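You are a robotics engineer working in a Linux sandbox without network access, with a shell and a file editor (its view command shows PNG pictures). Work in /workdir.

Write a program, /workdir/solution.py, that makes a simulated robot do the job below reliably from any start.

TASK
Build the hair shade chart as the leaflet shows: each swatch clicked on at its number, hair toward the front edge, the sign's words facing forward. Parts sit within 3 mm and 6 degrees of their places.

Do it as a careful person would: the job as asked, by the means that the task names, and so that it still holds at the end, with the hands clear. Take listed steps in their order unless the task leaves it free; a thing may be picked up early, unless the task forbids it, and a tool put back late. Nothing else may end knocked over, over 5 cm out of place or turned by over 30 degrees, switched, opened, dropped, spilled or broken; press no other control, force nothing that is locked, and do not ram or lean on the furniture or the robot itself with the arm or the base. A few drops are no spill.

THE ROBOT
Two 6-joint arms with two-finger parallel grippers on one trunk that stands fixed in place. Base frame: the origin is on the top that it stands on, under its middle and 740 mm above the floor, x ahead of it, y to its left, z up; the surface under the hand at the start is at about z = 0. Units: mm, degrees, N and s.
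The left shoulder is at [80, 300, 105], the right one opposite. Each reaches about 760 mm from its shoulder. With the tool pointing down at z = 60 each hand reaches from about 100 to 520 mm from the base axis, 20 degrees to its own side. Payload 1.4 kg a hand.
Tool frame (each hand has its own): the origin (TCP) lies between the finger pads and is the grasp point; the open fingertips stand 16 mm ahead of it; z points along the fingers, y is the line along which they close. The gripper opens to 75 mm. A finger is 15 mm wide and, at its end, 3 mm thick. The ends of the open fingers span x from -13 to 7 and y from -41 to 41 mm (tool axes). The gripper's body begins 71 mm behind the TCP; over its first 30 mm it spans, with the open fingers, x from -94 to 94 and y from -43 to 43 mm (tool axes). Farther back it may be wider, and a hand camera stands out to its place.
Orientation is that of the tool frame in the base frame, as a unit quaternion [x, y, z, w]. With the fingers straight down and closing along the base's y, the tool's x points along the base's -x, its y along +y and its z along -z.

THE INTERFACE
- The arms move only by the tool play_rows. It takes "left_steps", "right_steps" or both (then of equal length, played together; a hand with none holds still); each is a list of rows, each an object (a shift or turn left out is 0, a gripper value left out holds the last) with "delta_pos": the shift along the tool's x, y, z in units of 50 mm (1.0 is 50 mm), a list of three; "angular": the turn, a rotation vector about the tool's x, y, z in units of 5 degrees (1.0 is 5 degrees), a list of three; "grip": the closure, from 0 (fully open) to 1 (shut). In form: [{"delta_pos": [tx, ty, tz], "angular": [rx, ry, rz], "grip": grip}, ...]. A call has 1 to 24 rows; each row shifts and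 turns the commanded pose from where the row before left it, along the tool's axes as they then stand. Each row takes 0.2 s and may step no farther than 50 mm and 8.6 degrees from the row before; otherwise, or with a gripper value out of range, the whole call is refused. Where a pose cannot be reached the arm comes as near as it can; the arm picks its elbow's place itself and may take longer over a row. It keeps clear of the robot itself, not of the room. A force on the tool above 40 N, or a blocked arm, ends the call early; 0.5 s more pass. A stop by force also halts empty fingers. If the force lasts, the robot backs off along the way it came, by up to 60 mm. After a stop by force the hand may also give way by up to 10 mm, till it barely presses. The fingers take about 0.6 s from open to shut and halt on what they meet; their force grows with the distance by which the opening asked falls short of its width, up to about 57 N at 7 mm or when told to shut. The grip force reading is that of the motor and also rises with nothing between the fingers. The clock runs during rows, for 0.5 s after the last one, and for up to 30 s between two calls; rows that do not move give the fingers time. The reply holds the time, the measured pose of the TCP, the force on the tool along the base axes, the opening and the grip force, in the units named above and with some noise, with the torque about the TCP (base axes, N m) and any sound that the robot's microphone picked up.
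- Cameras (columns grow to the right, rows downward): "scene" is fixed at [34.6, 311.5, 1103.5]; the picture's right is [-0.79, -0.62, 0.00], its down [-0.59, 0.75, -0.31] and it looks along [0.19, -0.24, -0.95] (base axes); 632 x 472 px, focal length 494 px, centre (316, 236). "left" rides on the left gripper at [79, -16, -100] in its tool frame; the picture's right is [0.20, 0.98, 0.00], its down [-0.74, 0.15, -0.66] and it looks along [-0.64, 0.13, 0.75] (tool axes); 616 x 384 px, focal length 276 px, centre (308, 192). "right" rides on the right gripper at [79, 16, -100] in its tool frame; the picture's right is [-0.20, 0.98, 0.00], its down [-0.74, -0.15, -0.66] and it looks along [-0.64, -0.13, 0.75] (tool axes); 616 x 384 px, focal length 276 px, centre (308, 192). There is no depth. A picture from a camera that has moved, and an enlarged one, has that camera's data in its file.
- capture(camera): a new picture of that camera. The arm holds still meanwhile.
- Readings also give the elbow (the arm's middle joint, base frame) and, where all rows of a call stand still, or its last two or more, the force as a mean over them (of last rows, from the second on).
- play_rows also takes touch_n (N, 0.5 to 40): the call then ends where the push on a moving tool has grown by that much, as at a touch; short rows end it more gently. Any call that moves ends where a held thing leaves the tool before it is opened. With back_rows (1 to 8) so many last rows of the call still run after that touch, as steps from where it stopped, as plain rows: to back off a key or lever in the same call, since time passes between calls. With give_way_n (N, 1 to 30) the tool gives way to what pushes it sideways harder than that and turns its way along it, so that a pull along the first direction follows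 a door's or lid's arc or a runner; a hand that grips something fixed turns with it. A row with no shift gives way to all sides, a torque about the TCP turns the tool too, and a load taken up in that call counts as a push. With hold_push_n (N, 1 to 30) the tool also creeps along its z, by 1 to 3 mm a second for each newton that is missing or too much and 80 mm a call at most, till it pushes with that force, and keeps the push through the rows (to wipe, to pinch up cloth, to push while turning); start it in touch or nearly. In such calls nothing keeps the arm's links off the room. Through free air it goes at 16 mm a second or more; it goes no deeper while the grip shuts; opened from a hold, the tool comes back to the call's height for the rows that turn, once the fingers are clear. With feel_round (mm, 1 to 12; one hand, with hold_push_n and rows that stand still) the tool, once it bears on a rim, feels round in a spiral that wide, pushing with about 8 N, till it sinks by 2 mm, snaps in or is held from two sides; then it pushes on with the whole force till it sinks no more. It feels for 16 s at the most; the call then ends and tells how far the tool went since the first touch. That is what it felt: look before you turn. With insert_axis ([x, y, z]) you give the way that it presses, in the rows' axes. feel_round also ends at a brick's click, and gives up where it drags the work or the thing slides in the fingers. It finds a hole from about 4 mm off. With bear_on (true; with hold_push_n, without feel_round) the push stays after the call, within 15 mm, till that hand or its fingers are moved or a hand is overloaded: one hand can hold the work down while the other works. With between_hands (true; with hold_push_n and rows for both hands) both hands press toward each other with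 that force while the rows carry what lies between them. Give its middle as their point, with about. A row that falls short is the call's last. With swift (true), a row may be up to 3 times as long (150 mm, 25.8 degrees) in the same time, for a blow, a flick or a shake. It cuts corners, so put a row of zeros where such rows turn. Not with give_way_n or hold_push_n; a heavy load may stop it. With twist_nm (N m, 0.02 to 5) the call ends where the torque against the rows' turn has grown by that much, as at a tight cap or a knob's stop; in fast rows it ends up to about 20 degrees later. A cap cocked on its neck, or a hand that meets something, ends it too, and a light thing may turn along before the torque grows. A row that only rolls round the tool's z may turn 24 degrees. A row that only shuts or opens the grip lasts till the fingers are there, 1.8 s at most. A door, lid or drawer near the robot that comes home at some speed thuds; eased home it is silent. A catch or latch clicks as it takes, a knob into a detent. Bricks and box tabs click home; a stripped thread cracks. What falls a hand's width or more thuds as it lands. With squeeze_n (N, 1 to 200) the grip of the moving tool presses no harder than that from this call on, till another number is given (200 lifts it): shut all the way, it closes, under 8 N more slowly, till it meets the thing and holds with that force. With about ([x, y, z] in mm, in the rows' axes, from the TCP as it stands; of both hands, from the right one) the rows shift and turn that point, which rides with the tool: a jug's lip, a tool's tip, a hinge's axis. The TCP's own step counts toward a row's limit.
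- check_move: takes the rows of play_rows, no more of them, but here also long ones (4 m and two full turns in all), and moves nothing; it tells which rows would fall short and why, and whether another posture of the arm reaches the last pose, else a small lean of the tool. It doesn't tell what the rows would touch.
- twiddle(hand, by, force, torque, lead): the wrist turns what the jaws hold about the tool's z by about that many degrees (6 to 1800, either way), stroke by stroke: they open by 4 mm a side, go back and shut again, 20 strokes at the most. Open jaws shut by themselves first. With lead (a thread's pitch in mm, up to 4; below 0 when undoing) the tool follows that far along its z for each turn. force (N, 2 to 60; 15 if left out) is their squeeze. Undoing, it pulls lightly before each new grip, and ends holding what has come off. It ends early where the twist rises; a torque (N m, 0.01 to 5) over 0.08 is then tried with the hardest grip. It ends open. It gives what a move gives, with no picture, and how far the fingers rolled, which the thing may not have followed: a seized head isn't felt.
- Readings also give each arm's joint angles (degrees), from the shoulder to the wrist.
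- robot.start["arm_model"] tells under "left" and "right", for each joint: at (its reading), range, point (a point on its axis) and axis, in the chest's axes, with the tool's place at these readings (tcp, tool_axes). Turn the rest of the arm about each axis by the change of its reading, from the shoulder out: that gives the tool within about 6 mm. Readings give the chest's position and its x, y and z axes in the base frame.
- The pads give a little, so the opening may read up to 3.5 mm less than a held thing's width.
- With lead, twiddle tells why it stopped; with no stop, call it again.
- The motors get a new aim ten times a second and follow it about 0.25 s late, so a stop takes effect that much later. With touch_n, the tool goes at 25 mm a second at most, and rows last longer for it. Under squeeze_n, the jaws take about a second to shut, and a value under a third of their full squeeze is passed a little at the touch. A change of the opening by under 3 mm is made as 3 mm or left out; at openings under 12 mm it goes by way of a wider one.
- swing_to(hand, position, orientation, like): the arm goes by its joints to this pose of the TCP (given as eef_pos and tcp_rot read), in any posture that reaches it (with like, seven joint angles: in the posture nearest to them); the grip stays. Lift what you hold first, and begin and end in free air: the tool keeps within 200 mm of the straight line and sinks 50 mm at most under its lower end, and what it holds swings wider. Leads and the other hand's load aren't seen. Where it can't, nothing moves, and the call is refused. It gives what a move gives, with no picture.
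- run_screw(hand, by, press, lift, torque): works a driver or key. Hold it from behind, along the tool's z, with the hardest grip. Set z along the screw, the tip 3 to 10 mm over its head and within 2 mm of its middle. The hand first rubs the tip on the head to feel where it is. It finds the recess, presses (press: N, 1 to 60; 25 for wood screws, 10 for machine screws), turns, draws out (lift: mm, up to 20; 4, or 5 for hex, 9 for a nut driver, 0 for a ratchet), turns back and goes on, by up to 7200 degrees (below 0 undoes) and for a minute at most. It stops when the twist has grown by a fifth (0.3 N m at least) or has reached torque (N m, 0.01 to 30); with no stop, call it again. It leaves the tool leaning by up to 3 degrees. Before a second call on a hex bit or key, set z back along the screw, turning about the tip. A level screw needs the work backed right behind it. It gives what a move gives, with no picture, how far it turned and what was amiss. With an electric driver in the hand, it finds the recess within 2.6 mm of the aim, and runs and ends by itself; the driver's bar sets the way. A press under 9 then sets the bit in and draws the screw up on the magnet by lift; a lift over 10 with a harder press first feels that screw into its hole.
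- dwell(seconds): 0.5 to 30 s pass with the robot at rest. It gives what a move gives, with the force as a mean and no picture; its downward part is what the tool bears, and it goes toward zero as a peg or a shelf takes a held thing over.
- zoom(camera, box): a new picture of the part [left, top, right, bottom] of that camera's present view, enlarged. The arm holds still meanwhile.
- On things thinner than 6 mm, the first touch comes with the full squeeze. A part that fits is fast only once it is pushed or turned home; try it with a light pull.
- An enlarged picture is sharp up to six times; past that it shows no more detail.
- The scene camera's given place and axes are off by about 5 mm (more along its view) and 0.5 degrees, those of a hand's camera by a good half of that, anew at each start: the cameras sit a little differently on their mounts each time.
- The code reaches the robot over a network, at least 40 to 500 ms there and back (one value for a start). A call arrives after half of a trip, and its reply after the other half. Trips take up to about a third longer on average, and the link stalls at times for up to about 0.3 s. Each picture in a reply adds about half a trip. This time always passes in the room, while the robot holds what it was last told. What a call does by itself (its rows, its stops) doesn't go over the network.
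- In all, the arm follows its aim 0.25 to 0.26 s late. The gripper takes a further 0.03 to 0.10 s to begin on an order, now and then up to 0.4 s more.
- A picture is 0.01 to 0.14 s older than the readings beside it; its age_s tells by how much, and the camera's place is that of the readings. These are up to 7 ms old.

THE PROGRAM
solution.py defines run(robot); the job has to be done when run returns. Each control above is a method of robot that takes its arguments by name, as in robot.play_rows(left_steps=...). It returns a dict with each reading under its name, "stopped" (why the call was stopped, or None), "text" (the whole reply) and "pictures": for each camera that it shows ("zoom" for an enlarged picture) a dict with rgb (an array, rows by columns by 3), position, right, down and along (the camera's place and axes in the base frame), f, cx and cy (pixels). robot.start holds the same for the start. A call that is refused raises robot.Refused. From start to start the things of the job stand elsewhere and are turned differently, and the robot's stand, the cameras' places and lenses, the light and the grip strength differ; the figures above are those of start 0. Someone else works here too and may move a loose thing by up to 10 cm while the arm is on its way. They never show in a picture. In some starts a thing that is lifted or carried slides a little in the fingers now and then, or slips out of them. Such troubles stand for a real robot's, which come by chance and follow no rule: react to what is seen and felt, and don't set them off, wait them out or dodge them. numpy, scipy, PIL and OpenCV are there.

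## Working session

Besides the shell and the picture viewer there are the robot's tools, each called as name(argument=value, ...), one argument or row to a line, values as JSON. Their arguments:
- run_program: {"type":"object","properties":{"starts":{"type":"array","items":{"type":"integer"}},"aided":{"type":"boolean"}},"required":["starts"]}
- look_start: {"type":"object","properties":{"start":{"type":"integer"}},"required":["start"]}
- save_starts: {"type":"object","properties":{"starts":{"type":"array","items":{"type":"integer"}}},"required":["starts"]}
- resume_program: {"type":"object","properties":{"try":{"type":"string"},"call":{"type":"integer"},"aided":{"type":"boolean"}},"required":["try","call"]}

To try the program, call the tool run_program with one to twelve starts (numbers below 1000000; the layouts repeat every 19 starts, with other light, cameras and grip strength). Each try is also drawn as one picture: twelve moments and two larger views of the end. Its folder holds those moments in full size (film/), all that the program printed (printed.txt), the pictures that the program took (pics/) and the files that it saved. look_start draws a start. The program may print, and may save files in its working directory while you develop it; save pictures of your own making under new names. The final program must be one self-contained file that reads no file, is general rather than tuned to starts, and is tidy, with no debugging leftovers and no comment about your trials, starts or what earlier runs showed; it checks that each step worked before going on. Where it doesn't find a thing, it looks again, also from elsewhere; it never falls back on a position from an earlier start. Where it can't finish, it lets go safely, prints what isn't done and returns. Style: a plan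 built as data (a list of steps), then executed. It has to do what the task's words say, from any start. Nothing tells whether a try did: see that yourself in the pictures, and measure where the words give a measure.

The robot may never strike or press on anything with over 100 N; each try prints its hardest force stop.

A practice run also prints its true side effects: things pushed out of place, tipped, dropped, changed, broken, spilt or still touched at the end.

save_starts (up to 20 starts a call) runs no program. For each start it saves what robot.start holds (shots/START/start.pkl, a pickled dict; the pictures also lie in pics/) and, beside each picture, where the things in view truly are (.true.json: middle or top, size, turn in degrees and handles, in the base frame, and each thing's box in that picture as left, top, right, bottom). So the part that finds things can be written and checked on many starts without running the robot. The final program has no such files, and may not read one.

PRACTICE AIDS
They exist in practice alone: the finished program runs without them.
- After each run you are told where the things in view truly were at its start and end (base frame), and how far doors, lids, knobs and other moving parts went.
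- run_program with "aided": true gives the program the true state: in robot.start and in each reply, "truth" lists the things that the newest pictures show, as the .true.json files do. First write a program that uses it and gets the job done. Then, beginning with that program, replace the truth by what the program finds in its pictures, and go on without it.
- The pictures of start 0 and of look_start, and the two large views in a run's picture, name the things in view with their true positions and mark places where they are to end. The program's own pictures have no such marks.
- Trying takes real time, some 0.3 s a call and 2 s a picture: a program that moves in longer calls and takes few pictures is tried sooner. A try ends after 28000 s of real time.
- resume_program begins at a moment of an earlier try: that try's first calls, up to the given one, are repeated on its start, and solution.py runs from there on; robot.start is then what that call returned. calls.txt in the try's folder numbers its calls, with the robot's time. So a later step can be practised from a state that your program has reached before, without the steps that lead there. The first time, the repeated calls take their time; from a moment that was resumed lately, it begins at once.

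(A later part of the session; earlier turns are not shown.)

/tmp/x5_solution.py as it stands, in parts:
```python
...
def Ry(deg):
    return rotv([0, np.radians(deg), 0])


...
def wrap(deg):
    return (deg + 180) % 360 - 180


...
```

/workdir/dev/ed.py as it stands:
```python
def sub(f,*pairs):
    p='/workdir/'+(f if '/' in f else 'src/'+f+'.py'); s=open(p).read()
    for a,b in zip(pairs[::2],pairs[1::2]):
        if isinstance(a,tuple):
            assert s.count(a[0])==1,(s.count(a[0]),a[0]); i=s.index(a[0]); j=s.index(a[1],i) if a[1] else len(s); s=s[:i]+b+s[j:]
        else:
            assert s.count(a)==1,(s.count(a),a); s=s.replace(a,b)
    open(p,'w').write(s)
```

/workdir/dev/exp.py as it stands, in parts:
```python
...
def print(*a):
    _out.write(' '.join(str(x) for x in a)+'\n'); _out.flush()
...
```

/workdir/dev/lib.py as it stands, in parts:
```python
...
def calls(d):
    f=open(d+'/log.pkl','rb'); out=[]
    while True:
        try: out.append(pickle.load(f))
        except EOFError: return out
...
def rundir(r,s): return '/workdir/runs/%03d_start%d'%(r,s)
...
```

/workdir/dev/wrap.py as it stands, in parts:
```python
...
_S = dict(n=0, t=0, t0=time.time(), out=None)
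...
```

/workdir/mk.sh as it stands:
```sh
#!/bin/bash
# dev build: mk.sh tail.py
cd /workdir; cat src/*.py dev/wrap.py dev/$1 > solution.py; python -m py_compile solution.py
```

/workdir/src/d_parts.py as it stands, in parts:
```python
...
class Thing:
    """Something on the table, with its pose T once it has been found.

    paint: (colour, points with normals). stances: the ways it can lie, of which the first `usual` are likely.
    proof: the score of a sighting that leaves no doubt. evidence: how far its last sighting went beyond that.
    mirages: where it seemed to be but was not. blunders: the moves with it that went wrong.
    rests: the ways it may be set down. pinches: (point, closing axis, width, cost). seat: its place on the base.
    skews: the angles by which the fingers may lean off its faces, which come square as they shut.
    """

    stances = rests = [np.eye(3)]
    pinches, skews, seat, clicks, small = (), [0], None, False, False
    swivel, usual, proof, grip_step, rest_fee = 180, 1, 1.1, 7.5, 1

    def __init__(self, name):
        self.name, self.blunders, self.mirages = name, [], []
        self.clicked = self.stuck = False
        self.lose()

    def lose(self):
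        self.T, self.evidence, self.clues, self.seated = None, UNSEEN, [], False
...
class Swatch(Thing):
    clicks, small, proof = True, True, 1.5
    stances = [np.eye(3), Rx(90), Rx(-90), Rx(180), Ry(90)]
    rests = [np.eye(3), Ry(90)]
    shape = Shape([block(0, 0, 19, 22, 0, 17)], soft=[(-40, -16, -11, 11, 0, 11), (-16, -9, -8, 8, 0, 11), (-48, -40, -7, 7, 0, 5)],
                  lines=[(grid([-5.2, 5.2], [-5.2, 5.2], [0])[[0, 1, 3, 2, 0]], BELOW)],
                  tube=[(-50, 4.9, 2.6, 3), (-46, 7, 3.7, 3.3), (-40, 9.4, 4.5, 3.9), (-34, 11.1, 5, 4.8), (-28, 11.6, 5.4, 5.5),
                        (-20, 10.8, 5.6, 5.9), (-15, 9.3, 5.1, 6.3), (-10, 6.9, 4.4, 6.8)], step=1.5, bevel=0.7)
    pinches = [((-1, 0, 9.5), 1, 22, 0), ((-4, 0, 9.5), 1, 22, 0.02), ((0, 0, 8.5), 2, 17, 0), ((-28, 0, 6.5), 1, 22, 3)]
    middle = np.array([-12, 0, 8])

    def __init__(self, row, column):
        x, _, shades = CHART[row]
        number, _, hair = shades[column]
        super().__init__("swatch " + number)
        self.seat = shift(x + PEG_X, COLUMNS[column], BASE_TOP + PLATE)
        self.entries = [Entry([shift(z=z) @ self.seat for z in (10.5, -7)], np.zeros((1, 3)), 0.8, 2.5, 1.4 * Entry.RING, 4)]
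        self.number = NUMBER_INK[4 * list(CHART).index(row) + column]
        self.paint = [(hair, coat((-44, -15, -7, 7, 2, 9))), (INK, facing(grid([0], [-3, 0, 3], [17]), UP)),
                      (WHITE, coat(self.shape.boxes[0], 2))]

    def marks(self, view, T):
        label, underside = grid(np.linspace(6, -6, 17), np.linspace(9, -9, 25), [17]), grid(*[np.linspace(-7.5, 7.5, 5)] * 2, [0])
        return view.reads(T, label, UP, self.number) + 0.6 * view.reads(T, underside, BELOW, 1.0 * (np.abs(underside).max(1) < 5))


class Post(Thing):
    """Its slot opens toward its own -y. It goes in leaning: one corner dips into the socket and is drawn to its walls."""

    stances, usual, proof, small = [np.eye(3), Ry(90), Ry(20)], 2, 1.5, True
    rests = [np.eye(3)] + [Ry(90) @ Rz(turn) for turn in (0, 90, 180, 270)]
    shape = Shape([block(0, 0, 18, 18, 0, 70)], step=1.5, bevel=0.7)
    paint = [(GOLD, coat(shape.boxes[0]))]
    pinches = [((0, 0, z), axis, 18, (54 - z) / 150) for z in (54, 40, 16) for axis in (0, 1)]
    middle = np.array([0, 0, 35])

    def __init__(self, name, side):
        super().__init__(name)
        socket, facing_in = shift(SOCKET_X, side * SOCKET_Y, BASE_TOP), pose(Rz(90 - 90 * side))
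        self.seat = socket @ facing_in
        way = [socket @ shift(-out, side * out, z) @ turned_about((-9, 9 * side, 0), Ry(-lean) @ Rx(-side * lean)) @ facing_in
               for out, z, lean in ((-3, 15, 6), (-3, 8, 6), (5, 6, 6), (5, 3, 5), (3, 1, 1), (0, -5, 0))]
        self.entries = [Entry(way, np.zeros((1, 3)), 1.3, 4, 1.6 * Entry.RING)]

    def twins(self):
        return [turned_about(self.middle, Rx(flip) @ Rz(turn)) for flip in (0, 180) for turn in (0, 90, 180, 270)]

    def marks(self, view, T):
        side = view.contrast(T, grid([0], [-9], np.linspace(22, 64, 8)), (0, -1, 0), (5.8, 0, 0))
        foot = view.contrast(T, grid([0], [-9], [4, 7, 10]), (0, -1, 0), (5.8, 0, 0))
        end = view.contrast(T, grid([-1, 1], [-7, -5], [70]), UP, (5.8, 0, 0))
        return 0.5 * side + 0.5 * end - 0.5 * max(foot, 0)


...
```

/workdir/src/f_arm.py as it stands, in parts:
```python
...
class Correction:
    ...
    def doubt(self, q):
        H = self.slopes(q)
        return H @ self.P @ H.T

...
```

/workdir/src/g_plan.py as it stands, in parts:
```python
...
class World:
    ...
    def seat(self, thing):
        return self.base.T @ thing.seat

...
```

```bash
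cd /workdir && cat src/e_find.py dev/wrap.py dev/x4.py dev/x1.py dev/lib.py dev/rep.py
```

```text
# ---------------------------------------------------------------- finding things

TABLE = np.array([[70, -600], [660, 680]])


class Relief:
    """The height of the table and of some (shape, pose) pairs on it, in cells of a millimetre."""

    ORIGIN, SIZE = np.array([-100, -700]), np.array([900, 1450])

    def __init__(self, parts):
        heights = np.zeros(self.SIZE, np.float32)
        for shape, T in parts:
            for box in shape.boxes:
                corners = app(T, grid(*box))
                cells = corners[:, :2] - self.ORIGIN
                lo = np.clip(cells.min(0), 0, self.SIZE - 1).astype(int)
                hi = np.clip(cells.max(0) + 2, lo + 1, self.SIZE).astype(int)
                mask = np.zeros(hi - lo, np.uint8)
                cv2.fillConvexPoly(mask, cv2.convexHull(np.rint(cells - lo)[:, ::-1].astype(np.int32)), 1)
                x, y = np.ogrid[lo[0]:hi[0], lo[1]:hi[1]]
                top = np.full(mask.shape, corners[:, 2].max())
                for n in (T[:3, :3] * np.sign(T[2, :3])).T[np.abs(T[2, :3]) > 0.3]:
                    top = np.minimum(top, ((corners @ n).max() - n[:2] @ self.ORIGIN - n[0] * x - n[1] * y) / n[2])
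                heights[x, y] = np.maximum(heights[x, y], top * mask)
        self.maps = {0: (10 * heights).astype(np.int16)}

    def under(self, P, margin=0):
        """The greatest height within a margin of each point."""
        if margin not in self.maps:
            self.maps[margin] = cv2.dilate(self.maps[0], cv2.getStructuringElement(cv2.MORPH_ELLIPSE, (2 * margin + 1,) * 2))
        ij = np.clip(P[..., :2] - self.ORIGIN + 0.5, 0, self.SIZE - 1).astype(int)
        return self.maps[margin][ij[..., 0], ij[..., 1]] / 10

    def clearance(self, P, margin):
        return (P[..., 2] - self.under(P, margin)).min(-1)


def rested(thing, T, floor, eye):
    """The poses in which a level thing, seen from an eye, may be at rest on what lies under it: level, or tipped over an edge."""
    centre = app(T, thing.middle)
    P = app(T, grid(*np.linspace(thing.shape.lo + 1e-3, thing.shape.hi - 1e-3, 9).T))
    P = P[P[:, 2] < P[:, 2].min() + 0.1]
    ground = floor.under(centre[:2] + 0.92 * (P[:, :2] - centre[:2]))
    planes = [(z, 0, 0) for z in (ground.max(), *floor.under(centre[:2] + grid([-5, 5], [-5, 5])))]
    if np.ptp(ground) > 1:
        planes.append(linprog([1, 0, 0], -np.c_[np.ones(len(P)), P[:, :2] - centre[:2]], -ground,
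                              bounds=[(None, None)] + [(-0.4, 0.4)] * 2).x)
    foot, ray = np.r_[centre[:2], P[0, 2]], (eye - centre) / (eye - centre)[2]
    return [shift(*(z - foot[2]) * ray) @ turned_about(foot, rotv([dy, -dx, 0])) @ T
            for z, dx, dy in np.unique(np.round(planes, 3), axis=0)]


def is_borne(thing, T, floor):
    """Whether a thing neither sinks into what lies under it nor hangs in the air."""
    P = app(T, np.vstack([coat(box, 0, 5)[:, :3] for box in thing.shape.boxes]))
    inward = 2 * unit((P.mean(0) - P) * (1, 1, 0))
    return floor.clearance(P + inward, 0) > -3 and floor.clearance(P, 1) < 3


def paint_scores(view, thing, R, p):
    """How well the colours of a picture agree with each of many poses."""
    scale = view.f / norm(p.mean(0) - view.T[:3, 3])
    toward = (unit(view.T[:3, 3] - p)[:, None] @ R)[:, 0]
    total = 0
    for colour, points in thing.paint:
        uv = view.project(points[:, :3] @ R.transpose(0, 2, 1) + p[:, None])
        like = np.where(view.shows(uv, 0), view.colours(uv, view.likeness(colour, scale)) / 255, 0.25)
        weight = np.maximum(toward @ points[:, 3:].T, 0) * np.maximum(R[:, 2] @ points[:, 3:].T, 0.35)
        total += np.sqrt(((like * weight).sum(1) + 0.004) / (weight.sum(1) + 0.01))
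    return (total / len(thing.paint)) ** 2


def edge_scores(view, shape, R, p, slack):
    """How near to edges of the picture a shape's own come in each of many poses. The slack is in millimetres."""
    P, D, N1, N2, _ = np.split(np.random.default_rng(0).permutation(shape.edges)[:70], [3, 6, 9, 12], axis=1)
    uv, ahead = (view.project(Q @ R.transpose(0, 2, 1) + p[:, None]) for Q in (P, P + D))
    toward = (unit(view.T[:3, 3] - p)[:, None] @ R)[:, 0]
    width = 1.5 + slack * view.f / norm(view.T[:3, 3] - p)[:, None]
    near = np.maximum(0, 1 - view.edge_gaps(uv, (ahead - uv)[..., ::-1] * [-1, 1]) / width)
    weight = np.maximum(toward @ N1.T, toward @ N2.T) > 0
    return (np.where(view.shows(uv), near, 0.15) * weight).sum(1) / (weight.sum(1) + 1)


def guesses(view, thing, area, stance, floor, keep):
    """Level poses within an area at which the picture has a thing's colours and edges, the best first."""
    rng = np.random.default_rng(0)
    lift, centre = -(thing.shape.corners @ stance[2]).min(), thing.shape.boxes[0].mean(1)
    reach = norm(thing.shape.hi - thing.shape.lo) / 2
    stride = 2 + 0.08 * reach

    def poses(X):
        R = Rotation.from_rotvec(np.outer(X[:, 2], UP), degrees=True).as_matrix() @ stance
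        return R, np.c_[X[:, :2] - (R @ centre)[:, :2], lift + floor.under(X)]

    def best_apart(X, scores, count):
        kept = []
        for _ in range(count):
            kept.append(X[scores.argmax()])
            dx, dy, turn = (X - kept[-1]).T
            away = np.hypot(dx, dy)
            scores = scores - 0.015 * (away < reach) - 3 * ((away < 1.5 * stride) & (np.cos(np.radians(turn)) > 0.94))
        return np.array(kept)

    def proposals(colour, points, count):
        chance = (view.colours(spots, view.likeness(colour, scale)) / 255) ** 4 * view.shows(spots) + 1e-15
        uv = spots[rng.choice(len(spots), count, p=chance / chance.sum())]
        X = np.c_[view.onto(uv, 15)[:, :2], rng.uniform(-1, 1, count) * thing.swivel]
        R, p = poses(X)
        point = (R @ points[rng.integers(len(points), size=count), :3, None])[:, :, 0] + p
        X[:, :2] = np.clip(X[:, :2] + (view.onto(uv, point[:, 2:]) - point)[:, :2], *area)
        return X

    spots = view.project(np.c_[rng.uniform(*area, (100000, 2)), np.full(100000, 15)])
    scale = view.f / norm(np.r_[area.mean(0), 0] - view.T[:3, 3])
    X = np.vstack([proposals(colour, points, 8000 // len(thing.paint[:2])) for colour, points in thing.paint[:2]])
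    scores = paint_scores(view, thing, *poses(X))
    for spread, parents in ((1, 16), (0.6, 12), (0.4, 6), (0.25, 3), (0.12, 2)):
        X = best_apart(X, scores, parents * keep)
        noise = rng.normal(size=(len(X), 40, 3)) * (stride, stride, np.degrees(stride / reach))
        X = np.vstack([X, (X[:, None] + spread * noise).reshape(-1, 3)])
        R, p = poses(X)
        scores = paint_scores(view, thing, R, p) + edge_scores(view, thing.shape, R, p, 0.6 * spread * stride)
    return [pose(R, p) for R, p in zip(*poses(best_apart(X, scores, keep)))]


class Sighting:
    """A thing's pose as fitted to a view, with the evidence of colours, edges and fine detail."""

    def __init__(self, view, thing, T, sigma, blockers=(), axes=None, tries=300):
        border = 3 * max(sigma[:3]) * view.f / norm(T[:3, 3] - view.T[:3, 3]) + 15
        self.view = view.around(app(T, thing.shape.corners), border)
        frame = pose(None, app(T, thing.shape.boxes[0].mean(1))) if axes is None else axes
        self.fit = fit([self.view], [(thing.shape, T)], frame, sigma, blockers, tries, 3)
        self.T, self.edges = self.fit.move @ T, self.fit.score
        self.paint, self.marks = self.looks_like(thing)
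        self.score = self.paint + self.edges + 0.5 * self.marks
        self.evidence = self.score - thing.proof - 0.15 * sum(norm(app(self.T, thing.middle) - p) < 9 for p in thing.mirages)

    def looks_like(self, thing):
        return (paint_scores(self.view, thing, self.T[None, :3, :3], self.T[None, :3, 3])[0],
                max(thing.marks(self.view, self.T @ twin) for twin in thing.twins()))


def search(view, thing, area, floor, blockers=(), keep=6):
    """The likeliest sighting of a thing within an area."""
    found, loose = [], 1.5 + 0.012 * norm(thing.shape.hi - thing.shape.lo)

    def consider(T, sigma, tries=300, doubt=0.0):
        seen = Sighting(view, thing, T, sigma, blockers, tries=tries)
        seen.evidence -= doubt + (0.15 if thing.pinches and not is_borne(thing, seen.T, floor) else 0)
        found.append(seen)
        found.sort(key=lambda seen: -seen.evidence)

    for tried, stance in enumerate(thing.stances, 1):
        for guess in guesses(view, thing, area, stance, floor, keep):
            for T in rested(thing, guess, floor, view.T[:3, 3]) if thing.pinches else [guess]:
                consider(T, (loose, loose, 0, 0, 0, 18 / loose))
            if found[0].evidence > 0.35:
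                break
        if tried >= thing.usual and found[0].evidence > 0.25:
            return found[0]
    for T in [seen.T for seen in found[:3]] + [thing.T] if thing.pinches else ():
        if T is not None:
            consider(T, (3, 3, 2, *[24 / loose] * 3), 2000, 0.1)
    return found[0]


# ---- development harness
import os, pickle, time, traceback, glob, io
np.set_printoptions(precision=2, suppress=True, linewidth=200)
_S = dict(n=0, t=0, t0=time.time(), out=None)
def note(*a):
    if _S['out'] is None: _S['out'] = open('out.txt', 'w')
    _S['out'].write('%d %.0f ' % (_S['n'], _S['t']) + ' '.join(' '.join(str(x).split()) if isinstance(x, np.ndarray) else str(x) for x in a) + '\n'); _S['out'].flush()
def called(name, arguments, reply):
    _S['n'] += 1; _S['t'] = reply.get('t', _S['t'])
    extra = {k: v for k, v in reply.items() if not k.startswith(('left', 'right', 'chest', 'stopped in', 'stops so')) and k not in ('t', 'text', 'pictures') and v}
    if extra and (name not in ('capture', 'zoom') or 'heard' in extra): note('   !!', extra)
    with open('log.pkl', 'ab') as f: pickle.dump((_S['n'], name, arguments, {k: v for k, v in reply.items() if k != 'pictures'}), f)
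def snap(tag, v, parts, more=()):
    im = v.rgb.copy()
    for ps, bl, col in ((parts, more, (0, 255, 0)), (more, (), (255, 0, 255))):
        if ps:
            uv = v.project(v.outline(ps, bl)[0])
            for u in uv[v.shows(uv)]: cv2.circle(im, tuple(int(x) for x in np.rint(u * 16)), 8, col, -1, cv2.LINE_AA, 4)
    cv2.imwrite('s%04d_%s.jpg' % (_S['n'], tag), im[:, :, ::-1])
def record(kind, eyes, view, thing, arm=None):
    with open('sights.pkl', 'ab') as f: pickle.dump(dict(kind=kind, n=_S['n'], VT=view.T, covered=cv2.imencode('.png', view.covered)[1], name=thing.name, world={t.name: (t.T, t.seated) for t in eyes.world.things}, tool=arm and arm.tool, first=arm and arm.first_hold), f)
def spy(arm, tag):
    if _S.get('spy'):
        Q = app(inv(arm.mount), PINCH + (0, 0, 6)); c = np.round(Q[:2] / Q[2] * 276 + (308, 192)); arm.link.call('zoom', camera=arm.hand, box=np.r_[c - (102.5, 64), c + (102.5, 64)].tolist())
        with open('spy.pkl', 'ab') as f: pickle.dump(dict(tag=tag, n=_S['n'], name=arm.held.name, hand=arm.hand, mount=arm.mount, tool=arm.tool, hold=arm.hold, first=arm.first_hold, width=arm.width), f)
class _P(pickle.Pickler):
    def persistent_id(s, o):
        if o is _S.get('robot', _S): return 'robot'
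        if isinstance(o, type) and globals().get(o.__name__) is o and o.__name__ != 'Rotation': return o.__name__
class _U(pickle.Unpickler):
    def persistent_load(s, k): return _S.get('robot') if k == 'robot' else globals()[k]
def checkpoint(b, tag):
    note('== CHECKPOINT', tag, 'real %.0f cpu %.0f' % (time.time() - _S['t0'], time.process_time()))
    sc = b.eyes.scene
    if sc is not None and not os.path.exists('scene.pkl'):
        c = copy.copy(sc); c.soft = None; c._edge_maps = None; c._likeness = {}; c.rgb = cv2.imencode('.jpg', sc.rgb, [1, 97])[1]; _P(open('scene.pkl', 'wb')).dump(c)
    b.eyes.scene = None
    for t in b.world.things:
        if t.seated or not isinstance(t, Post): t.clues = []
        for v, _ in t.clues: v._edge_maps = None; v._likeness = {}
    with open('c%04d.pkl' % _S['n'], 'wb') as f: _P(f).dump(b)
    b.eyes.scene = sc
def restore(d, n):
    b = _U(open('%s/c%04d.pkl' % (d, n), 'rb')).load()
    c = b.eyes.scene = _U(open(d + '/scene.pkl', 'rb')).load(); c.rgb = cv2.imdecode(c.rgb, 1); c.soft = cv2.GaussianBlur(c.rgb.astype(np.float32), (0, 0), 0.7)
    return b
cv2.setNumThreads(1)
_run = run
def run(robot):
    _S['robot']=robot
    try: _run(robot)
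    except Exception: note(traceback.format_exc()); raise
_S['spy']=True
_run = run
def run(robot):
    _S['robot']=robot
    try: _run(robot)
    except Exception: note(traceback.format_exc()); raise
import glob, json, pickle, time, sys, os
for _f in sorted(glob.glob('/workdir/src/*.py')): exec(compile(open(_f).read(),_f,'exec'))
exec(open('/workdir/dev/wrap.py').read())
def note(*a): print(*a)
def snap(*a): pass
def called(*a): pass
def make_parts(): return [p for s in make_plan() for p in s.parts]
def record(*a): pass
def loadpic(f):
    f=f[:-4] if f.endswith('.png') else f
    p=json.load(open(f+'.json')); p={k:np.array(v) if isinstance(v,list) else v for k,v in p.items()}
    p['rgb']=cv2.imread(f+'.png')[:,:,::-1].copy(); return p
def save(im,n='a'): cv2.imwrite(f'/workdir/v/{n}.png',np.ascontiguousarray(im[:,:,::-1]) if im.ndim==3 else im)
def tile(ims,cols):
    h=max(i.shape[0] for i in ims); w=max(i.shape[1] for i in ims)
    M=np.zeros((h*((len(ims)+cols-1)//cols),w*cols,3),np.uint8)
    for k,i in enumerate(ims): M[k//cols*h:k//cols*h+i.shape[0],k%cols*w:k%cols*w+i.shape[1]]=i if i.ndim==3 else i[...,None]
    return M
def draw(v,parts,blockers=(),s=1,im=None,col=(0,255,0),text=None):
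    if im is None:
        im=v.rgb.copy(); im[v.covered>0]=im[v.covered>0]//2+np.array([40,0,0],np.uint8)
        im=cv2.resize(im,None,fx=s,fy=s,interpolation=cv2.INTER_CUBIC if s>1 else cv2.INTER_AREA)
    if parts:
        P,D=v.outline(parts,blockers); uv=v.project(P)
        for u in uv[v.shows(uv)]: cv2.circle(im,tuple(int(x) for x in np.rint(((u+.5)*s-.5)*16)),12,col,-1,cv2.LINE_AA,4)
    if text: cv2.putText(im,text,(3,12),0,.45,(255,255,0))
    return im
def rect(v,F,xr,yr,s):
    X,Y=np.meshgrid(np.arange(xr[1],xr[0],-1/s),np.arange(yr[1],yr[0],-1/s),indexing='ij')
    return v.colours(v.project(app(F,np.stack([X,Y,0*X],-1)))).astype(np.uint8)
def runpics(run):
    """(call, name, kw, readings, picture file) for each picture of a run that saved log.pkl"""
    d=glob.glob(f'/workdir/runs/{run:03d}_*')[0]
    log=pickle.load(open(d+'/log.pkl','rb'))
    fs=sorted([f for f in glob.glob(d+'/pics/*.png') if not os.path.basename(f).startswith('000_')],key=lambda f:int(os.path.basename(f).split('_')[0]))
    out=[];last=None
    for n,name,kw,e in log:
        if 'left_eef_pos' in e: last=e
        if name in('capture','zoom') and len(out)<len(fs): out.append((n,name,kw,last,fs[len(out)]))
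    return out,log
def readT(e,h): return pose(Rotation.from_quat(e[h+'_tcp_rot']).as_matrix(),e[h+'_eef_pos'])

def coverfingers(v,T,w):
    for s in(-1,1):
        P=np.array([(9,0,17),(-6,0,17),(9,4,17),(-6,4,17),(14,0,-65),(-65,0,-65),(18,26,-65),(-65,26,-65)],float)
        P[:,1]=s*(P[:,1]+w/2); v.cover(app(T,P),3*v.f/130)
    v.cover(app(T,grid([-94,5],[-60,60],[-66,-80])),5)
def mosaic(s):
    fs=sorted(glob.glob(f'/workdir/runs/006_start{s}/pics/*zoom.png'))
    return stitch(loadpic(sorted(glob.glob(f'/workdir/runs/006_start{s}/pics/*scene.png'))[-1]),[loadpic(f) for f in fs],3)
SV=[0,1,2,6,7,9,12,14,16,17]
def truth(s):
    T={}
    for cam in ['scene','left','right']:
        for t in json.load(open(f'/workdir/shots/{s%19}/pics/000_{cam}.true.json'))['things']: T[(t['name'],tuple(t['centre']))]=t
    return list(T.values())
def calls(d):
    f=open(d+'/log.pkl','rb'); out=[]
    while True:
        try: out.append(pickle.load(f))
        except EOFError: return out
def pictures(d):
    fs=sorted([f for f in glob.glob(d+'/pics/*.png') if not os.path.basename(f).startswith('000_')],key=lambda f:int(os.path.basename(f).split('_')[0]))
    out=[];last=None
    for n,name,kw,e in calls(d):
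        if 'left_eef_pos' in e: last=e
        if name in('capture','zoom') and len(out)<len(fs): out.append((n,kw['camera'],last,fs[len(out)]))
    return out
def rundir(r,s): return '/workdir/runs/%03d_start%d'%(r,s)
class Replay:
    """Gives the recorded pictures in their order; a move sets the readings to those of the next picture."""
    class Refused(Exception): pass
    def __init__(s,d,start,after=0):
        s.pics=[p for p in pictures(d) if p[0]>after]; s.start=pickle.load(open(f'/workdir/shots/{start}/start.pkl','rb')); s.n=0; s.moved=True
    def __getattr__(s,name):
        def f(**kw):
            if name not in('capture','zoom'): s.moved=True; return s.pics[0][2] if s.pics else s.e
            if name=='capture' and not s.moved: return dict(pictures={kw['camera']:loadpic(s.file)})
            s.moved=False
            if name=='zoom' and not (s.pics and 'zoom' in s.pics[0][3]): return dict(pictures={'zoom':loadpic(s.file)})
            s.n,c,s.e,file=s.pics.pop(0); s.file=file; assert c==kw['camera'],(s.n,c,kw)
            return dict(pictures={'zoom' if name=='zoom' else c:loadpic(file)})
        return f
SURVEYS=[(16,s) for s in (20,330033,110011,23,550055,69,48,6006,8008,37,33,36)]+[(12,s) for s in (27,19,21,24,25,26)]+[(10,2)]
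def alltruth(s):
    T={}
    for k in os.listdir('/workdir/shots'):
        if int(k)%19==s%19:
            for cam in ['scene','left','right']:
                for t in json.load(open(f'/workdir/shots/{k}/pics/000_{cam}.true.json'))['things']: T[(t['name'],tuple(np.round(np.array(t['centre'])/4)))]=t
    return list(T.values())
def errors(w,s):
    """rigid offset of the world from the truth, and each thing's remaining error"""
    tr=alltruth(s); ts=[t for t in [w.base]+w.parts if t.T is not None]
    C=np.array([app(t.T,(t.shape.lo+t.shape.hi)/2 if not isinstance(t,Swatch) else (-19.3,0,8.5)) for t in ts]); key=lambda t:type(t).__name__.lower() if not isinstance(t,Sign) else 'chart sign'
    cand=[np.array([x['centre'] for x in tr if key(t) in x['name']]) for t in ts]
    M=shift(*(cand[0][0]-C[0])[:2])
    for _ in range(3):
        D=np.array([c[norm(c-p).argmin()] for c,p in zip(cand,app(M,C))]); ok=norm(D-app(M,C))<25
        a,b=C[ok]-C[ok].mean(0),D[ok]-D[ok].mean(0); R=Rz(np.degrees(np.angle(((b[:,0]+1j*b[:,1])*(a[:,0]-1j*a[:,1])).sum())))
        M=pose(R,(D[ok].mean(0)-R@C[ok].mean(0))*(1,1,0))
    w.M=M; return np.r_[(C[0]-app(M,C[0]))[:2],-yaw_of(M)],{t.name:e for t,e in zip(ts,app(M,C)-D)}
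def sights(r,s,kind=None,name=''):
    f=open(rundir(r,s)+'/sights.pkl','rb'); out=[]
    while True:
        try: x=pickle.load(f); out+=x if isinstance(x,list) else [x]
        except EOFError: break
    P={n:f for n,c,e,f in pictures(rundir(r,s))}
    for x in out: x['pic']=P[x['n']]; x['id']=(r,s,x['n'])
    return [x for x in out if kind in (None,x['kind']) and name in x['name']]
def sview(x):
    v=View(loadpic(x['pic'])); v.T=x['VT']; v.covered=cv2.imdecode(x['covered'],0); return v
def sworld(x):
    w=World(make_parts())
    for t in w.things: t.T,t.seated=x['world'][t.name]
    return w,[t for t in w.things if t.name==x['name']][0]
import sys,re,glob
def report(d):
    out=[];cur=None
    for l in open(d+'/out.txt'):
        p=l.split(None,2)
        if len(p)<3 or not p[0].isdigit(): continue
        r=p[2].strip()
        if r.startswith('== CHECKPOINT'):
            n=re.sub(r' real.*','',r[14:]).replace('swatch ','').replace(' strip','')
            if n!=cur: out.append(' '+n+':'); cur=n
        elif r.startswith('move'): out.append(r.split()[1][0].upper() if 'True' in r else r.split()[1][0])
        elif r.startswith('DOWN'): out.append('.')
        elif r.startswith('pressed'): out.append('+' if 'True' in r else '-')
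        elif r.startswith('SETBACK'): out.append('[%s %s]'%(p[0],r[8:60]))
        elif r.startswith('hunt') and cur: out.append('h')
        elif r.startswith('SLID'): out.append('~')
        elif r.startswith('chart'): out.append('/')
        elif r.startswith('!!') and 'snap' not in r and 'stopped' not in r: out.append('{%s %s}'%(p[0],r[3:60]))
        elif 'Traceback' in r: out.append('CRASH')
    print(d.split('/')[-1],'t',p[1],''.join(out))
for a in sys.argv[1:]:
    for d in sorted(glob.glob('/workdir/runs/%s*'%a)): report(d)
```

```bash
cd /workdir/dev && cat > /tmp/e.py <<'EOF'
exec(open('/workdir/dev/ed.py').read())
sub('d_parts', """    proof: the score of a sighting that leaves no doubt. evidence: how far its last sighting went beyond that.""",
"""    proof, proof_seated: the score of a sighting that leaves no doubt, anywhere and in its seat.
    evidence: how far its last sighting went beyond the proof.""",
"""    swivel, usual, proof, grip_step, rest_fee = 180, 1, 1.1, 7.5, 1""",
"""    swivel, usual, proof, proof_seated, grip_step, rest_fee = 180, 1, 1.1, 0.95, 7.5, 1""",
"""    clicks, small, proof = True, True, 1.5""", """    clicks, small, proof, proof_seated = True, True, 1.5, 1.35""",
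"""    stances, usual, proof, small = [np.eye(3), Ry(90), Ry(20)], 2, 1.5, True""",
"""    stances, usual, proof, proof_seated, small = [np.eye(3), Ry(90), Ry(20)], 2, 1.5, 0.9, True""")
EOF
python /tmp/e.py; cd /workdir; ./mk.sh x4.py; cat > /tmp/q.py <<'EOF'
exec(open('/workdir/dev/lib.py').read())
for s in (47,44,40,39,32):
    c=calls(rundir(17,s))
    sw=[(n,e.get('stopped')) for n,name,kw,e in c if name=='swing_to']
    st=[(n,e.get('stopped')) for n,name,kw,e in c if e.get('stopped')]
    oor=[n for n,name,kw,e in c if 'out of reach' in e['text']]
    print(s,len(c),'swing',sw,'stops',st,'oor',oor)
EOF
python /tmp/q.py; free -m; df -h /workdir | tail -1
```

```text
47 765 swing [(1, None), (4, None), (18, None), (26, None), (107, None), (129, None), (132, None), (146, None), (208, None), (242, None), (262, None), (337, None), (359, None), (377, None), (635, None), (651, None), (665, None), (721, None), (749, None)] stops [(126, 'stopped in row 1 (right hand): the force on the tool passed its limit at 40 N (the readings are from after the stop); the commanded pose is now the measured one')] oor [355, 356, 357]
44 581 swing [(1, None), (4, None), (20, None), (28, None), (105, None), (119, None), (225, None), (319, None), (337, None), (413, None), (431, None), (461, None), (519, None), (523, None), (574, None), (578, None)] stops [] oor []
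40 628 swing [(1, None), (4, None), (19, None), (27, None), (105, None), (119, None), (212, None), (253, None), (258, None), (275, None), (349, None), (366, None), (461, None), (478, None), (492, None), (570, None), (574, None), (621, None), (625, None)] stops [] oor []
39 777 swing [(1, None), (4, None), (19, None), (27, None), (103, None), (117, None), (227, None), (253, None), (338, None), (358, None), (434, None), (448, None), (487, None), (510, None), (529, None), (552, None), (560, None), (563, None), (578, None), (601, None), (650, None), (680, None), (716, None), (720, None), (770, None), (774, None)] stops [(558, 'stopped in row 4 (left hand): the held thing left the tool; the commanded pose is now the measured one')] oor []
32 870 swing [(1, None), (4, None), (20, None), (28, None), (105, None), (262, None), (281, None), (361, None), (380, None), (423, None), (441, None), (534, None), (552, None), (561, None), (564, None), (580, None), (672, None), (690, None), (705, None), (718, None), (741, None), (793, None), (812, None), (816, None), (863, None), (867, None)] stops [(559, 'stopped in row 8 (right hand): the held thing left the tool; the commanded pose is now the measured one')] oor []
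               total        used        free      shared  buff/cache   available
Mem:            3984         394        3286          13         528        3590
Swap:              0           0           0
/dev/vda        252G  2.8G   79G   4% /
```

```bash
cd /workdir && python - <<'EOF'
s=open('dev/wrap.py').read()
s=s.replace("'real %.0f cpu %.0f' % (time.time() - _S['t0'], time.process_time()))","'real %.0f cpu %.0f rss %d' % (time.time() - _S['t0'], time.process_time(), __import__('resource').getrusage(0).ru_maxrss/1024))")
open('dev/wrap.py','w').write(s)
EOF
./mk.sh x4.py && mkdir -p keep/src_020 && cp src/*.py keep/src_020/
```

```text
(no output)
```

run_program(
  starts=[76,80,81,84,86,87],
)

```text
start 76: the program ran to its end; ended at 980 s after 610 calls; force stops 0; side effects: none; picture: runs/020_start76/film.png
truly, at the start (base frame, mm): chart base middle [346.0, 61.0, 15.0], turned -88.0 degrees; sign post middle [451.0, -373.0, 41.0], turned 137.0 degrees; sign post middle [295.0, -406.0, 35.0], turned -128.0 degrees; chart sign middle [470.0, -240.0, 37.0], turned -90.0 degrees; fashion shade strip middle [338.0, 381.0, 16.0], turned -89.0 degrees; natural shade strip middle [230.0, 380.0, 16.0], turned -89.0 degrees; warm shade strip middle [516.0, 453.0, 15.0], turned 54.0 degrees; hair swatch middle [299.0, -291.0, 14.0], turned -90.0 degrees; hair swatch middle [385.0, -238.0, 14.0], turned -90.0 degrees; hair swatch middle [213.0, -185.0, 14.0], turned -90.0 degrees; hair swatch middle [299.0, -132.0, 14.0], turned -90.0 degrees; hair swatch middle [414.0, -130.0, 14.0], turned 31.0 degrees; hair swatch middle [213.0, -291.0, 14.0], turned -90.0 degrees; hair swatch middle [299.0, -185.0, 14.0], turned -90.0 degrees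; hair swatch middle [299.0, -238.0, 14.0], turned -90.0 degrees; hair swatch middle [213.0, -238.0, 14.0], turned -90.0 degrees
truly, at the end (base frame, mm): chart base middle [346.0, 61.0, 15.0], turned -88.0 degrees; sign post middle [471.0, 164.0, 51.0], turned -88.0 degrees; sign post middle [476.0, -36.0, 51.0], turned 92.0 degrees; chart sign middle [474.0, 63.0, 63.0], turned -89.0 degrees; fashion shade strip middle [242.0, 58.0, 26.0], turned -89.0 degrees; natural shade strip middle [410.0, 62.0, 26.0], turned -88.0 degrees; warm shade strip middle [326.0, 60.0, 26.0], turned -88.0 degrees; hair swatch middle [401.0, 140.0, 29.0], turned -88.0 degrees; hair swatch middle [402.0, 88.0, 29.0], turned -89.0 degrees; hair swatch middle [404.0, 36.0, 29.0], turned -88.0 degrees; hair swatch middle [405.0, -16.0, 29.0], turned -88.0 degrees; hair swatch middle [317.0, 137.0, 29.0], turned -87.0 degrees; hair swatch middle [318.0, 86.0, 29.0], turned -89.0 degrees; hair swatch middle [320.0, 34.0, 29.0], turned -89.0 degrees; hair swatch middle [321.0, -18.0, 29.0], turned -88.0 degrees; hair swatch middle [233.0, 136.0, 29.0], turned -88.0 degrees
The shade chart is built.

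start 80: the program ran to its end; ended at 2757 s after 1102 calls; force stops 0; side effects: none; picture: runs/020_start80/film.png
truly, at the start (base frame, mm): chart base middle [345.0, 85.0, 15.0], turned -94.0 degrees; sign post middle [439.0, -223.0, 41.0], turned 103.0 degrees; sign post middle [331.0, -359.0, 41.0], turned 45.0 degrees; chart sign middle [470.0, -240.0, 37.0], turned -90.0 degrees; fashion shade strip middle [335.0, 380.0, 16.0], turned -90.0 degrees; natural shade strip middle [227.0, 380.0, 16.0], turned -90.0 degrees; warm shade strip middle [443.0, 380.0, 16.0], turned -90.0 degrees; hair swatch middle [299.0, -291.0, 14.0], turned -90.0 degrees; hair swatch middle [385.0, -238.0, 14.0], turned -90.0 degrees; hair swatch middle [213.0, -185.0, 14.0], turned -90.0 degrees; hair swatch middle [299.0, -132.0, 14.0], turned -90.0 degrees; hair swatch middle [385.0, -132.0, 14.0], turned -90.0 degrees; hair swatch middle [213.0, -291.0, 14.0], turned -90.0 degrees; hair swatch middle [303.0, -196.0, 14.0], turned 96.0 degrees; hair swatch middle [299.0, -238.0, 14.0], turned -90.0 degrees; hair swatch middle [213.0, -238.0, 14.0], turned -90.0 degrees
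truly, at the end (base frame, mm): chart base middle [345.0, 85.0, 15.0], turned -94.0 degrees; sign post middle [467.0, -23.0, 51.0], turned 86.0 degrees; sign post middle [480.0, 176.0, 51.0], turned -93.0 degrees; chart sign middle [406.0, -278.0, 21.0], turned -113.0 degrees; fashion shade strip middle [242.0, 92.0, 26.0], turned -94.0 degrees; natural shade strip middle [227.0, 380.0, 16.0], turned -90.0 degrees; warm shade strip middle [325.0, 86.0, 26.0], turned -94.0 degrees; hair swatch middle [299.0, -291.0, 14.0], turned -90.0 degrees; hair swatch middle [384.0, -237.0, 15.0], turned -90.0 degrees; hair swatch middle [213.0, -186.0, 14.0], turned -90.0 degrees; hair swatch middle [299.0, -132.0, 14.0], turned -90.0 degrees; hair swatch middle [324.0, 165.0, 29.0], turned -94.0 degrees; hair swatch middle [320.0, 113.0, 29.0], turned -95.0 degrees; hair swatch middle [316.0, 61.0, 29.0], turned -95.0 degrees; hair swatch middle [313.0, 9.0, 29.0], turned -95.0 degrees; hair swatch middle [239.0, 170.0, 29.0], turned -95.0 degrees
Setback: no hand can take it
Setback: no hand can take it
Setback: no hand can take it
Setback: no hand can take it
Setback: no hand can take it
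Setback: no hand can take it
Setback: no hand can take it
Setback: no hand can take it
Setback: stopped in row 5 (left hand): the held thing left the tool; the commanded pose is now the measured one
Setback: it is not where it seemed to be
Setback: no hand can take it
Setback: no hand can take it
Setback: no hand can take it
Setback: no hand can take it
Setback: no hand can take it
Setback: no hand can take it
Setback: it is not where it seemed to be
Setback: no hand can take it
Setback: no hand can take it
Setback: no hand can take it
Setback: no hand can take it
Not done: natural strip, swatch 1.0, swatch 4.0, swatch 7.0, swatch 10.0, swatch 5.6, swatch 6.4, swatch 8.3, swatch 9.5, swatch V2, swatch B1, swatch T3, swatch S1, sign

start 81: the program ran to its end; ended at 1131 s after 574 calls; force stops 0; side effects: none; picture: runs/020_start81/film.png
truly, at the start (base frame, mm): chart base middle [341.0, 60.0, 15.0], turned -91.0 degrees; sign post middle [439.0, -156.0, 41.0], turned 57.0 degrees; sign post middle [437.0, -364.0, 41.0], turned 176.0 degrees; chart sign middle [470.0, -240.0, 37.0], turned -90.0 degrees; fashion shade strip middle [339.0, 383.0, 16.0], turned -91.0 degrees; natural shade strip middle [231.0, 386.0, 16.0], turned -91.0 degrees; warm shade strip middle [447.0, 461.0, 16.0], turned 95.0 degrees; hair swatch middle [299.0, -291.0, 14.0], turned -90.0 degrees; hair swatch middle [385.0, -238.0, 14.0], turned -90.0 degrees; hair swatch middle [213.0, -185.0, 14.0], turned -90.0 degrees; hair swatch middle [299.0, -132.0, 14.0], turned -90.0 degrees; hair swatch middle [385.0, -132.0, 14.0], turned -90.0 degrees; hair swatch middle [213.0, -291.0, 14.0], turned -90.0 degrees; hair swatch middle [299.0, -185.0, 14.0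], turned -90.0 degrees; hair swatch middle [299.0, -238.0, 14.0], turned -90.0 degrees; hair swatch middle [213.0, -238.0, 14.0], turned -90.0 degrees
truly, at the end (base frame, mm): chart base middle [341.0, 60.0, 15.0], turned -91.0 degrees; sign post middle [468.0, -42.0, 51.0], turned 89.0 degrees; sign post middle [471.0, 159.0, 51.0], turned -90.0 degrees; chart sign middle [470.0, 57.0, 63.0], turned -91.0 degrees; fashion shade strip middle [237.0, 62.0, 26.0], turned -91.0 degrees; natural shade strip middle [405.0, 59.0, 26.0], turned -91.0 degrees; warm shade strip middle [321.0, 60.0, 26.0], turned -91.0 degrees; hair swatch middle [399.0, 137.0, 29.0], turned -91.0 degrees; hair swatch middle [398.0, 85.0, 29.0], turned -91.0 degrees; hair swatch middle [398.0, 33.0, 29.0], turned -92.0 degrees; hair swatch middle [397.0, -19.0, 29.0], turned -91.0 degrees; hair swatch middle [314.0, 138.0, 29.0], turned -90.0 degrees; hair swatch middle [314.0, 86.0, 29.0], turned -91.0 degrees; hair swatch middle [313.0, 34.0, 29.0], turned -91.0 degrees; hair swatch middle [313.0, -18.0, 29.0], turned -91.0 degrees; hair swatch middle [231.0, 139.0, 29.0], turned -90.0 degrees
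The shade chart is built.

start 84: the program ran to its end; ended at 1227 s after 610 calls; force stops 0; side effects: none; picture: runs/020_start84/film.png
truly, at the start (base frame, mm): chart base middle [347.0, 56.0, 15.0], turned -93.0 degrees; sign post middle [466.0, -410.0, 9.0], turned -90.0 degrees; sign post middle [250.0, -406.0, 35.0], turned 131.0 degrees; chart sign middle [470.0, -240.0, 37.0], turned -90.0 degrees; fashion shade strip middle [335.0, 380.0, 16.0], turned -90.0 degrees; natural shade strip middle [227.0, 380.0, 16.0], turned -90.0 degrees; warm shade strip middle [443.0, 380.0, 16.0], turned -90.0 degrees; hair swatch middle [299.0, -291.0, 14.0], turned -90.0 degrees; hair swatch middle [385.0, -238.0, 14.0], turned -90.0 degrees; hair swatch middle [213.0, -185.0, 14.0], turned -90.0 degrees; hair swatch middle [299.0, -132.0, 14.0], turned -90.0 degrees; hair swatch middle [385.0, -132.0, 14.0], turned -90.0 degrees; hair swatch middle [213.0, -291.0, 14.0], turned -90.0 degrees; hair swatch middle [299.0, -185.0, 14.0], turned -90.0 degrees; hair swatch middle [299.0, -238.0, 14.0], turned -90.0 degrees; hair swatch middle [213.0, -238.0, 14.0], turned -90.0 degrees
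truly, at the end (base frame, mm): chart base middle [347.0, 56.0, 15.0], turned -93.0 degrees; sign post middle [468.0, -52.0, 51.0], turned 87.0 degrees; sign post middle [481.0, 148.0, 51.0], turned -93.0 degrees; chart sign middle [474.0, 48.0, 63.0], turned -94.0 degrees; fashion shade strip middle [243.0, 62.0, 26.0], turned -93.0 degrees; natural shade strip middle [410.0, 53.0, 26.0], turned -94.0 degrees; warm shade strip middle [327.0, 57.0, 26.0], turned -94.0 degrees; hair swatch middle [408.0, 131.0, 29.0], turned -93.0 degrees; hair swatch middle [404.0, 79.0, 29.0], turned -93.0 degrees; hair swatch middle [401.0, 28.0, 29.0], turned -94.0 degrees; hair swatch middle [398.0, -24.0, 29.0], turned -95.0 degrees; hair swatch middle [324.0, 136.0, 29.0], turned -94.0 degrees; hair swatch middle [321.0, 84.0, 29.0], turned -93.0 degrees; hair swatch middle [318.0, 32.0, 29.0], turned -94.0 degrees; hair swatch middle [314.0, -20.0, 29.0], turned -94.0 degrees; hair swatch middle [240.0, 141.0, 29.0], turned -94.0 degrees
Setback: the fingers missed it
The shade chart is built.

start 86: the program ran to its end; ended at 1045 s after 622 calls; force stops 0; side effects: none; picture: runs/020_start86/film.png
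truly, at the start (base frame, mm): chart base middle [355.0, 52.0, 15.0], turned -90.0 degrees; sign post middle [480.0, -422.0, 9.0], turned -138.0 degrees; sign post middle [297.0, -339.0, 41.0], turned -136.0 degrees; chart sign middle [470.0, -240.0, 37.0], turned -90.0 degrees; fashion shade strip middle [336.0, 373.0, 16.0], turned -90.0 degrees; natural shade strip middle [228.0, 373.0, 16.0], turned -90.0 degrees; warm shade strip middle [471.0, 428.0, 16.0], turned -85.0 degrees; hair swatch middle [299.0, -291.0, 14.0], turned -90.0 degrees; hair swatch middle [385.0, -238.0, 14.0], turned -90.0 degrees; hair swatch middle [213.0, -185.0, 14.0], turned -90.0 degrees; hair swatch middle [299.0, -132.0, 14.0], turned -90.0 degrees; hair swatch middle [385.0, -132.0, 14.0], turned -90.0 degrees; hair swatch middle [213.0, -291.0, 14.0], turned -90.0 degrees; hair swatch middle [299.0, -185.0, 14.0], turned -90.0 degrees; hair swatch middle [299.0, -238.0, 14.0], turned -90.0 degrees; hair swatch middle [213.0, -238.0, 14.0], turned -90.0 degrees
truly, at the end (base frame, mm): chart base middle [355.0, 52.0, 15.0], turned -90.0 degrees; sign post middle [484.0, 151.0, 51.0], turned -90.0 degrees; sign post middle [482.0, -49.0, 51.0], turned 90.0 degrees; chart sign middle [483.0, 50.0, 63.0], turned -91.0 degrees; fashion shade strip middle [251.0, 52.0, 26.0], turned -90.0 degrees; natural shade strip middle [419.0, 51.0, 26.0], turned -90.0 degrees; warm shade strip middle [335.0, 51.0, 26.0], turned -90.0 degrees; hair swatch middle [412.0, 129.0, 29.0], turned -90.0 degrees; hair swatch middle [412.0, 77.0, 29.0], turned -90.0 degrees; hair swatch middle [411.0, 25.0, 29.0], turned -91.0 degrees; hair swatch middle [411.0, -27.0, 29.0], turned -90.0 degrees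; hair swatch middle [328.0, 129.0, 29.0], turned -90.0 degrees; hair swatch middle [328.0, 77.0, 29.0], turned -91.0 degrees; hair swatch middle [327.0, 26.0, 29.0], turned -92.0 degrees; hair swatch middle [327.0, -27.0, 29.0], turned -90.0 degrees; hair swatch middle [244.0, 130.0, 29.0], turned -90.0 degrees
Setback: the hand is held up
Setback: the hand is held up
The shade chart is built.

start 87: the program ran to its end; ended at 1386 s after 709 calls; force stops 0; side effects: none; picture: runs/020_start87/film.png
truly, at the start (base frame, mm): chart base middle [337.0, 48.0, 15.0], turned -88.0 degrees; sign post middle [229.0, -407.0, 35.0], turned -68.0 degrees; sign post middle [427.0, -363.0, 41.0], turned 7.0 degrees; chart sign middle [470.0, -240.0, 37.0], turned -90.0 degrees; fashion shade strip middle [335.0, 380.0, 16.0], turned -90.0 degrees; natural shade strip middle [227.0, 380.0, 16.0], turned -90.0 degrees; warm shade strip middle [443.0, 380.0, 16.0], turned -90.0 degrees; hair swatch middle [299.0, -291.0, 14.0], turned -90.0 degrees; hair swatch middle [385.0, -238.0, 14.0], turned -90.0 degrees; hair swatch middle [213.0, -185.0, 14.0], turned -90.0 degrees; hair swatch middle [299.0, -132.0, 14.0], turned -90.0 degrees; hair swatch middle [385.0, -132.0, 14.0], turned -90.0 degrees; hair swatch middle [217.0, -295.0, 14.0], turned -10.0 degrees; hair swatch middle [299.0, -185.0, 14.0], turned -90.0 degrees; hair swatch middle [299.0, -238.0, 14.0], turned -90.0 degrees; hair swatch middle [213.0, -238.0, 14.0], turned -90.0 degrees
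truly, at the end (base frame, mm): chart base middle [344.0, 49.0, 15.0], turned -86.0 degrees; sign post middle [479.0, -41.0, 51.0], turned 94.0 degrees; sign post middle [464.0, 159.0, 51.0], turned -85.0 degrees; chart sign middle [472.0, 58.0, 63.0], turned -86.0 degrees; fashion shade strip middle [241.0, 41.0, 26.0], turned -86.0 degrees; natural shade strip middle [408.0, 54.0, 26.0], turned -86.0 degrees; warm shade strip middle [324.0, 48.0, 26.0], turned -86.0 degrees; hair swatch middle [395.0, 131.0, 29.0], turned -86.0 degrees; hair swatch middle [399.0, 79.0, 29.0], turned -86.0 degrees; hair swatch middle [403.0, 27.0, 29.0], turned -84.0 degrees; hair swatch middle [407.0, -25.0, 29.0], turned -85.0 degrees; hair swatch middle [311.0, 125.0, 29.0], turned -86.0 degrees; hair swatch middle [315.0, 73.0, 29.0], turned -86.0 degrees; hair swatch middle [319.0, 22.0, 29.0], turned -87.0 degrees; hair swatch middle [323.0, -30.0, 29.0], turned -87.0 degrees; hair swatch middle [228.0, 119.0, 29.0], turned -86.0 degrees
Setback: it does not go in
Setback: it is not where it seemed to be
The shade chart is built.
```

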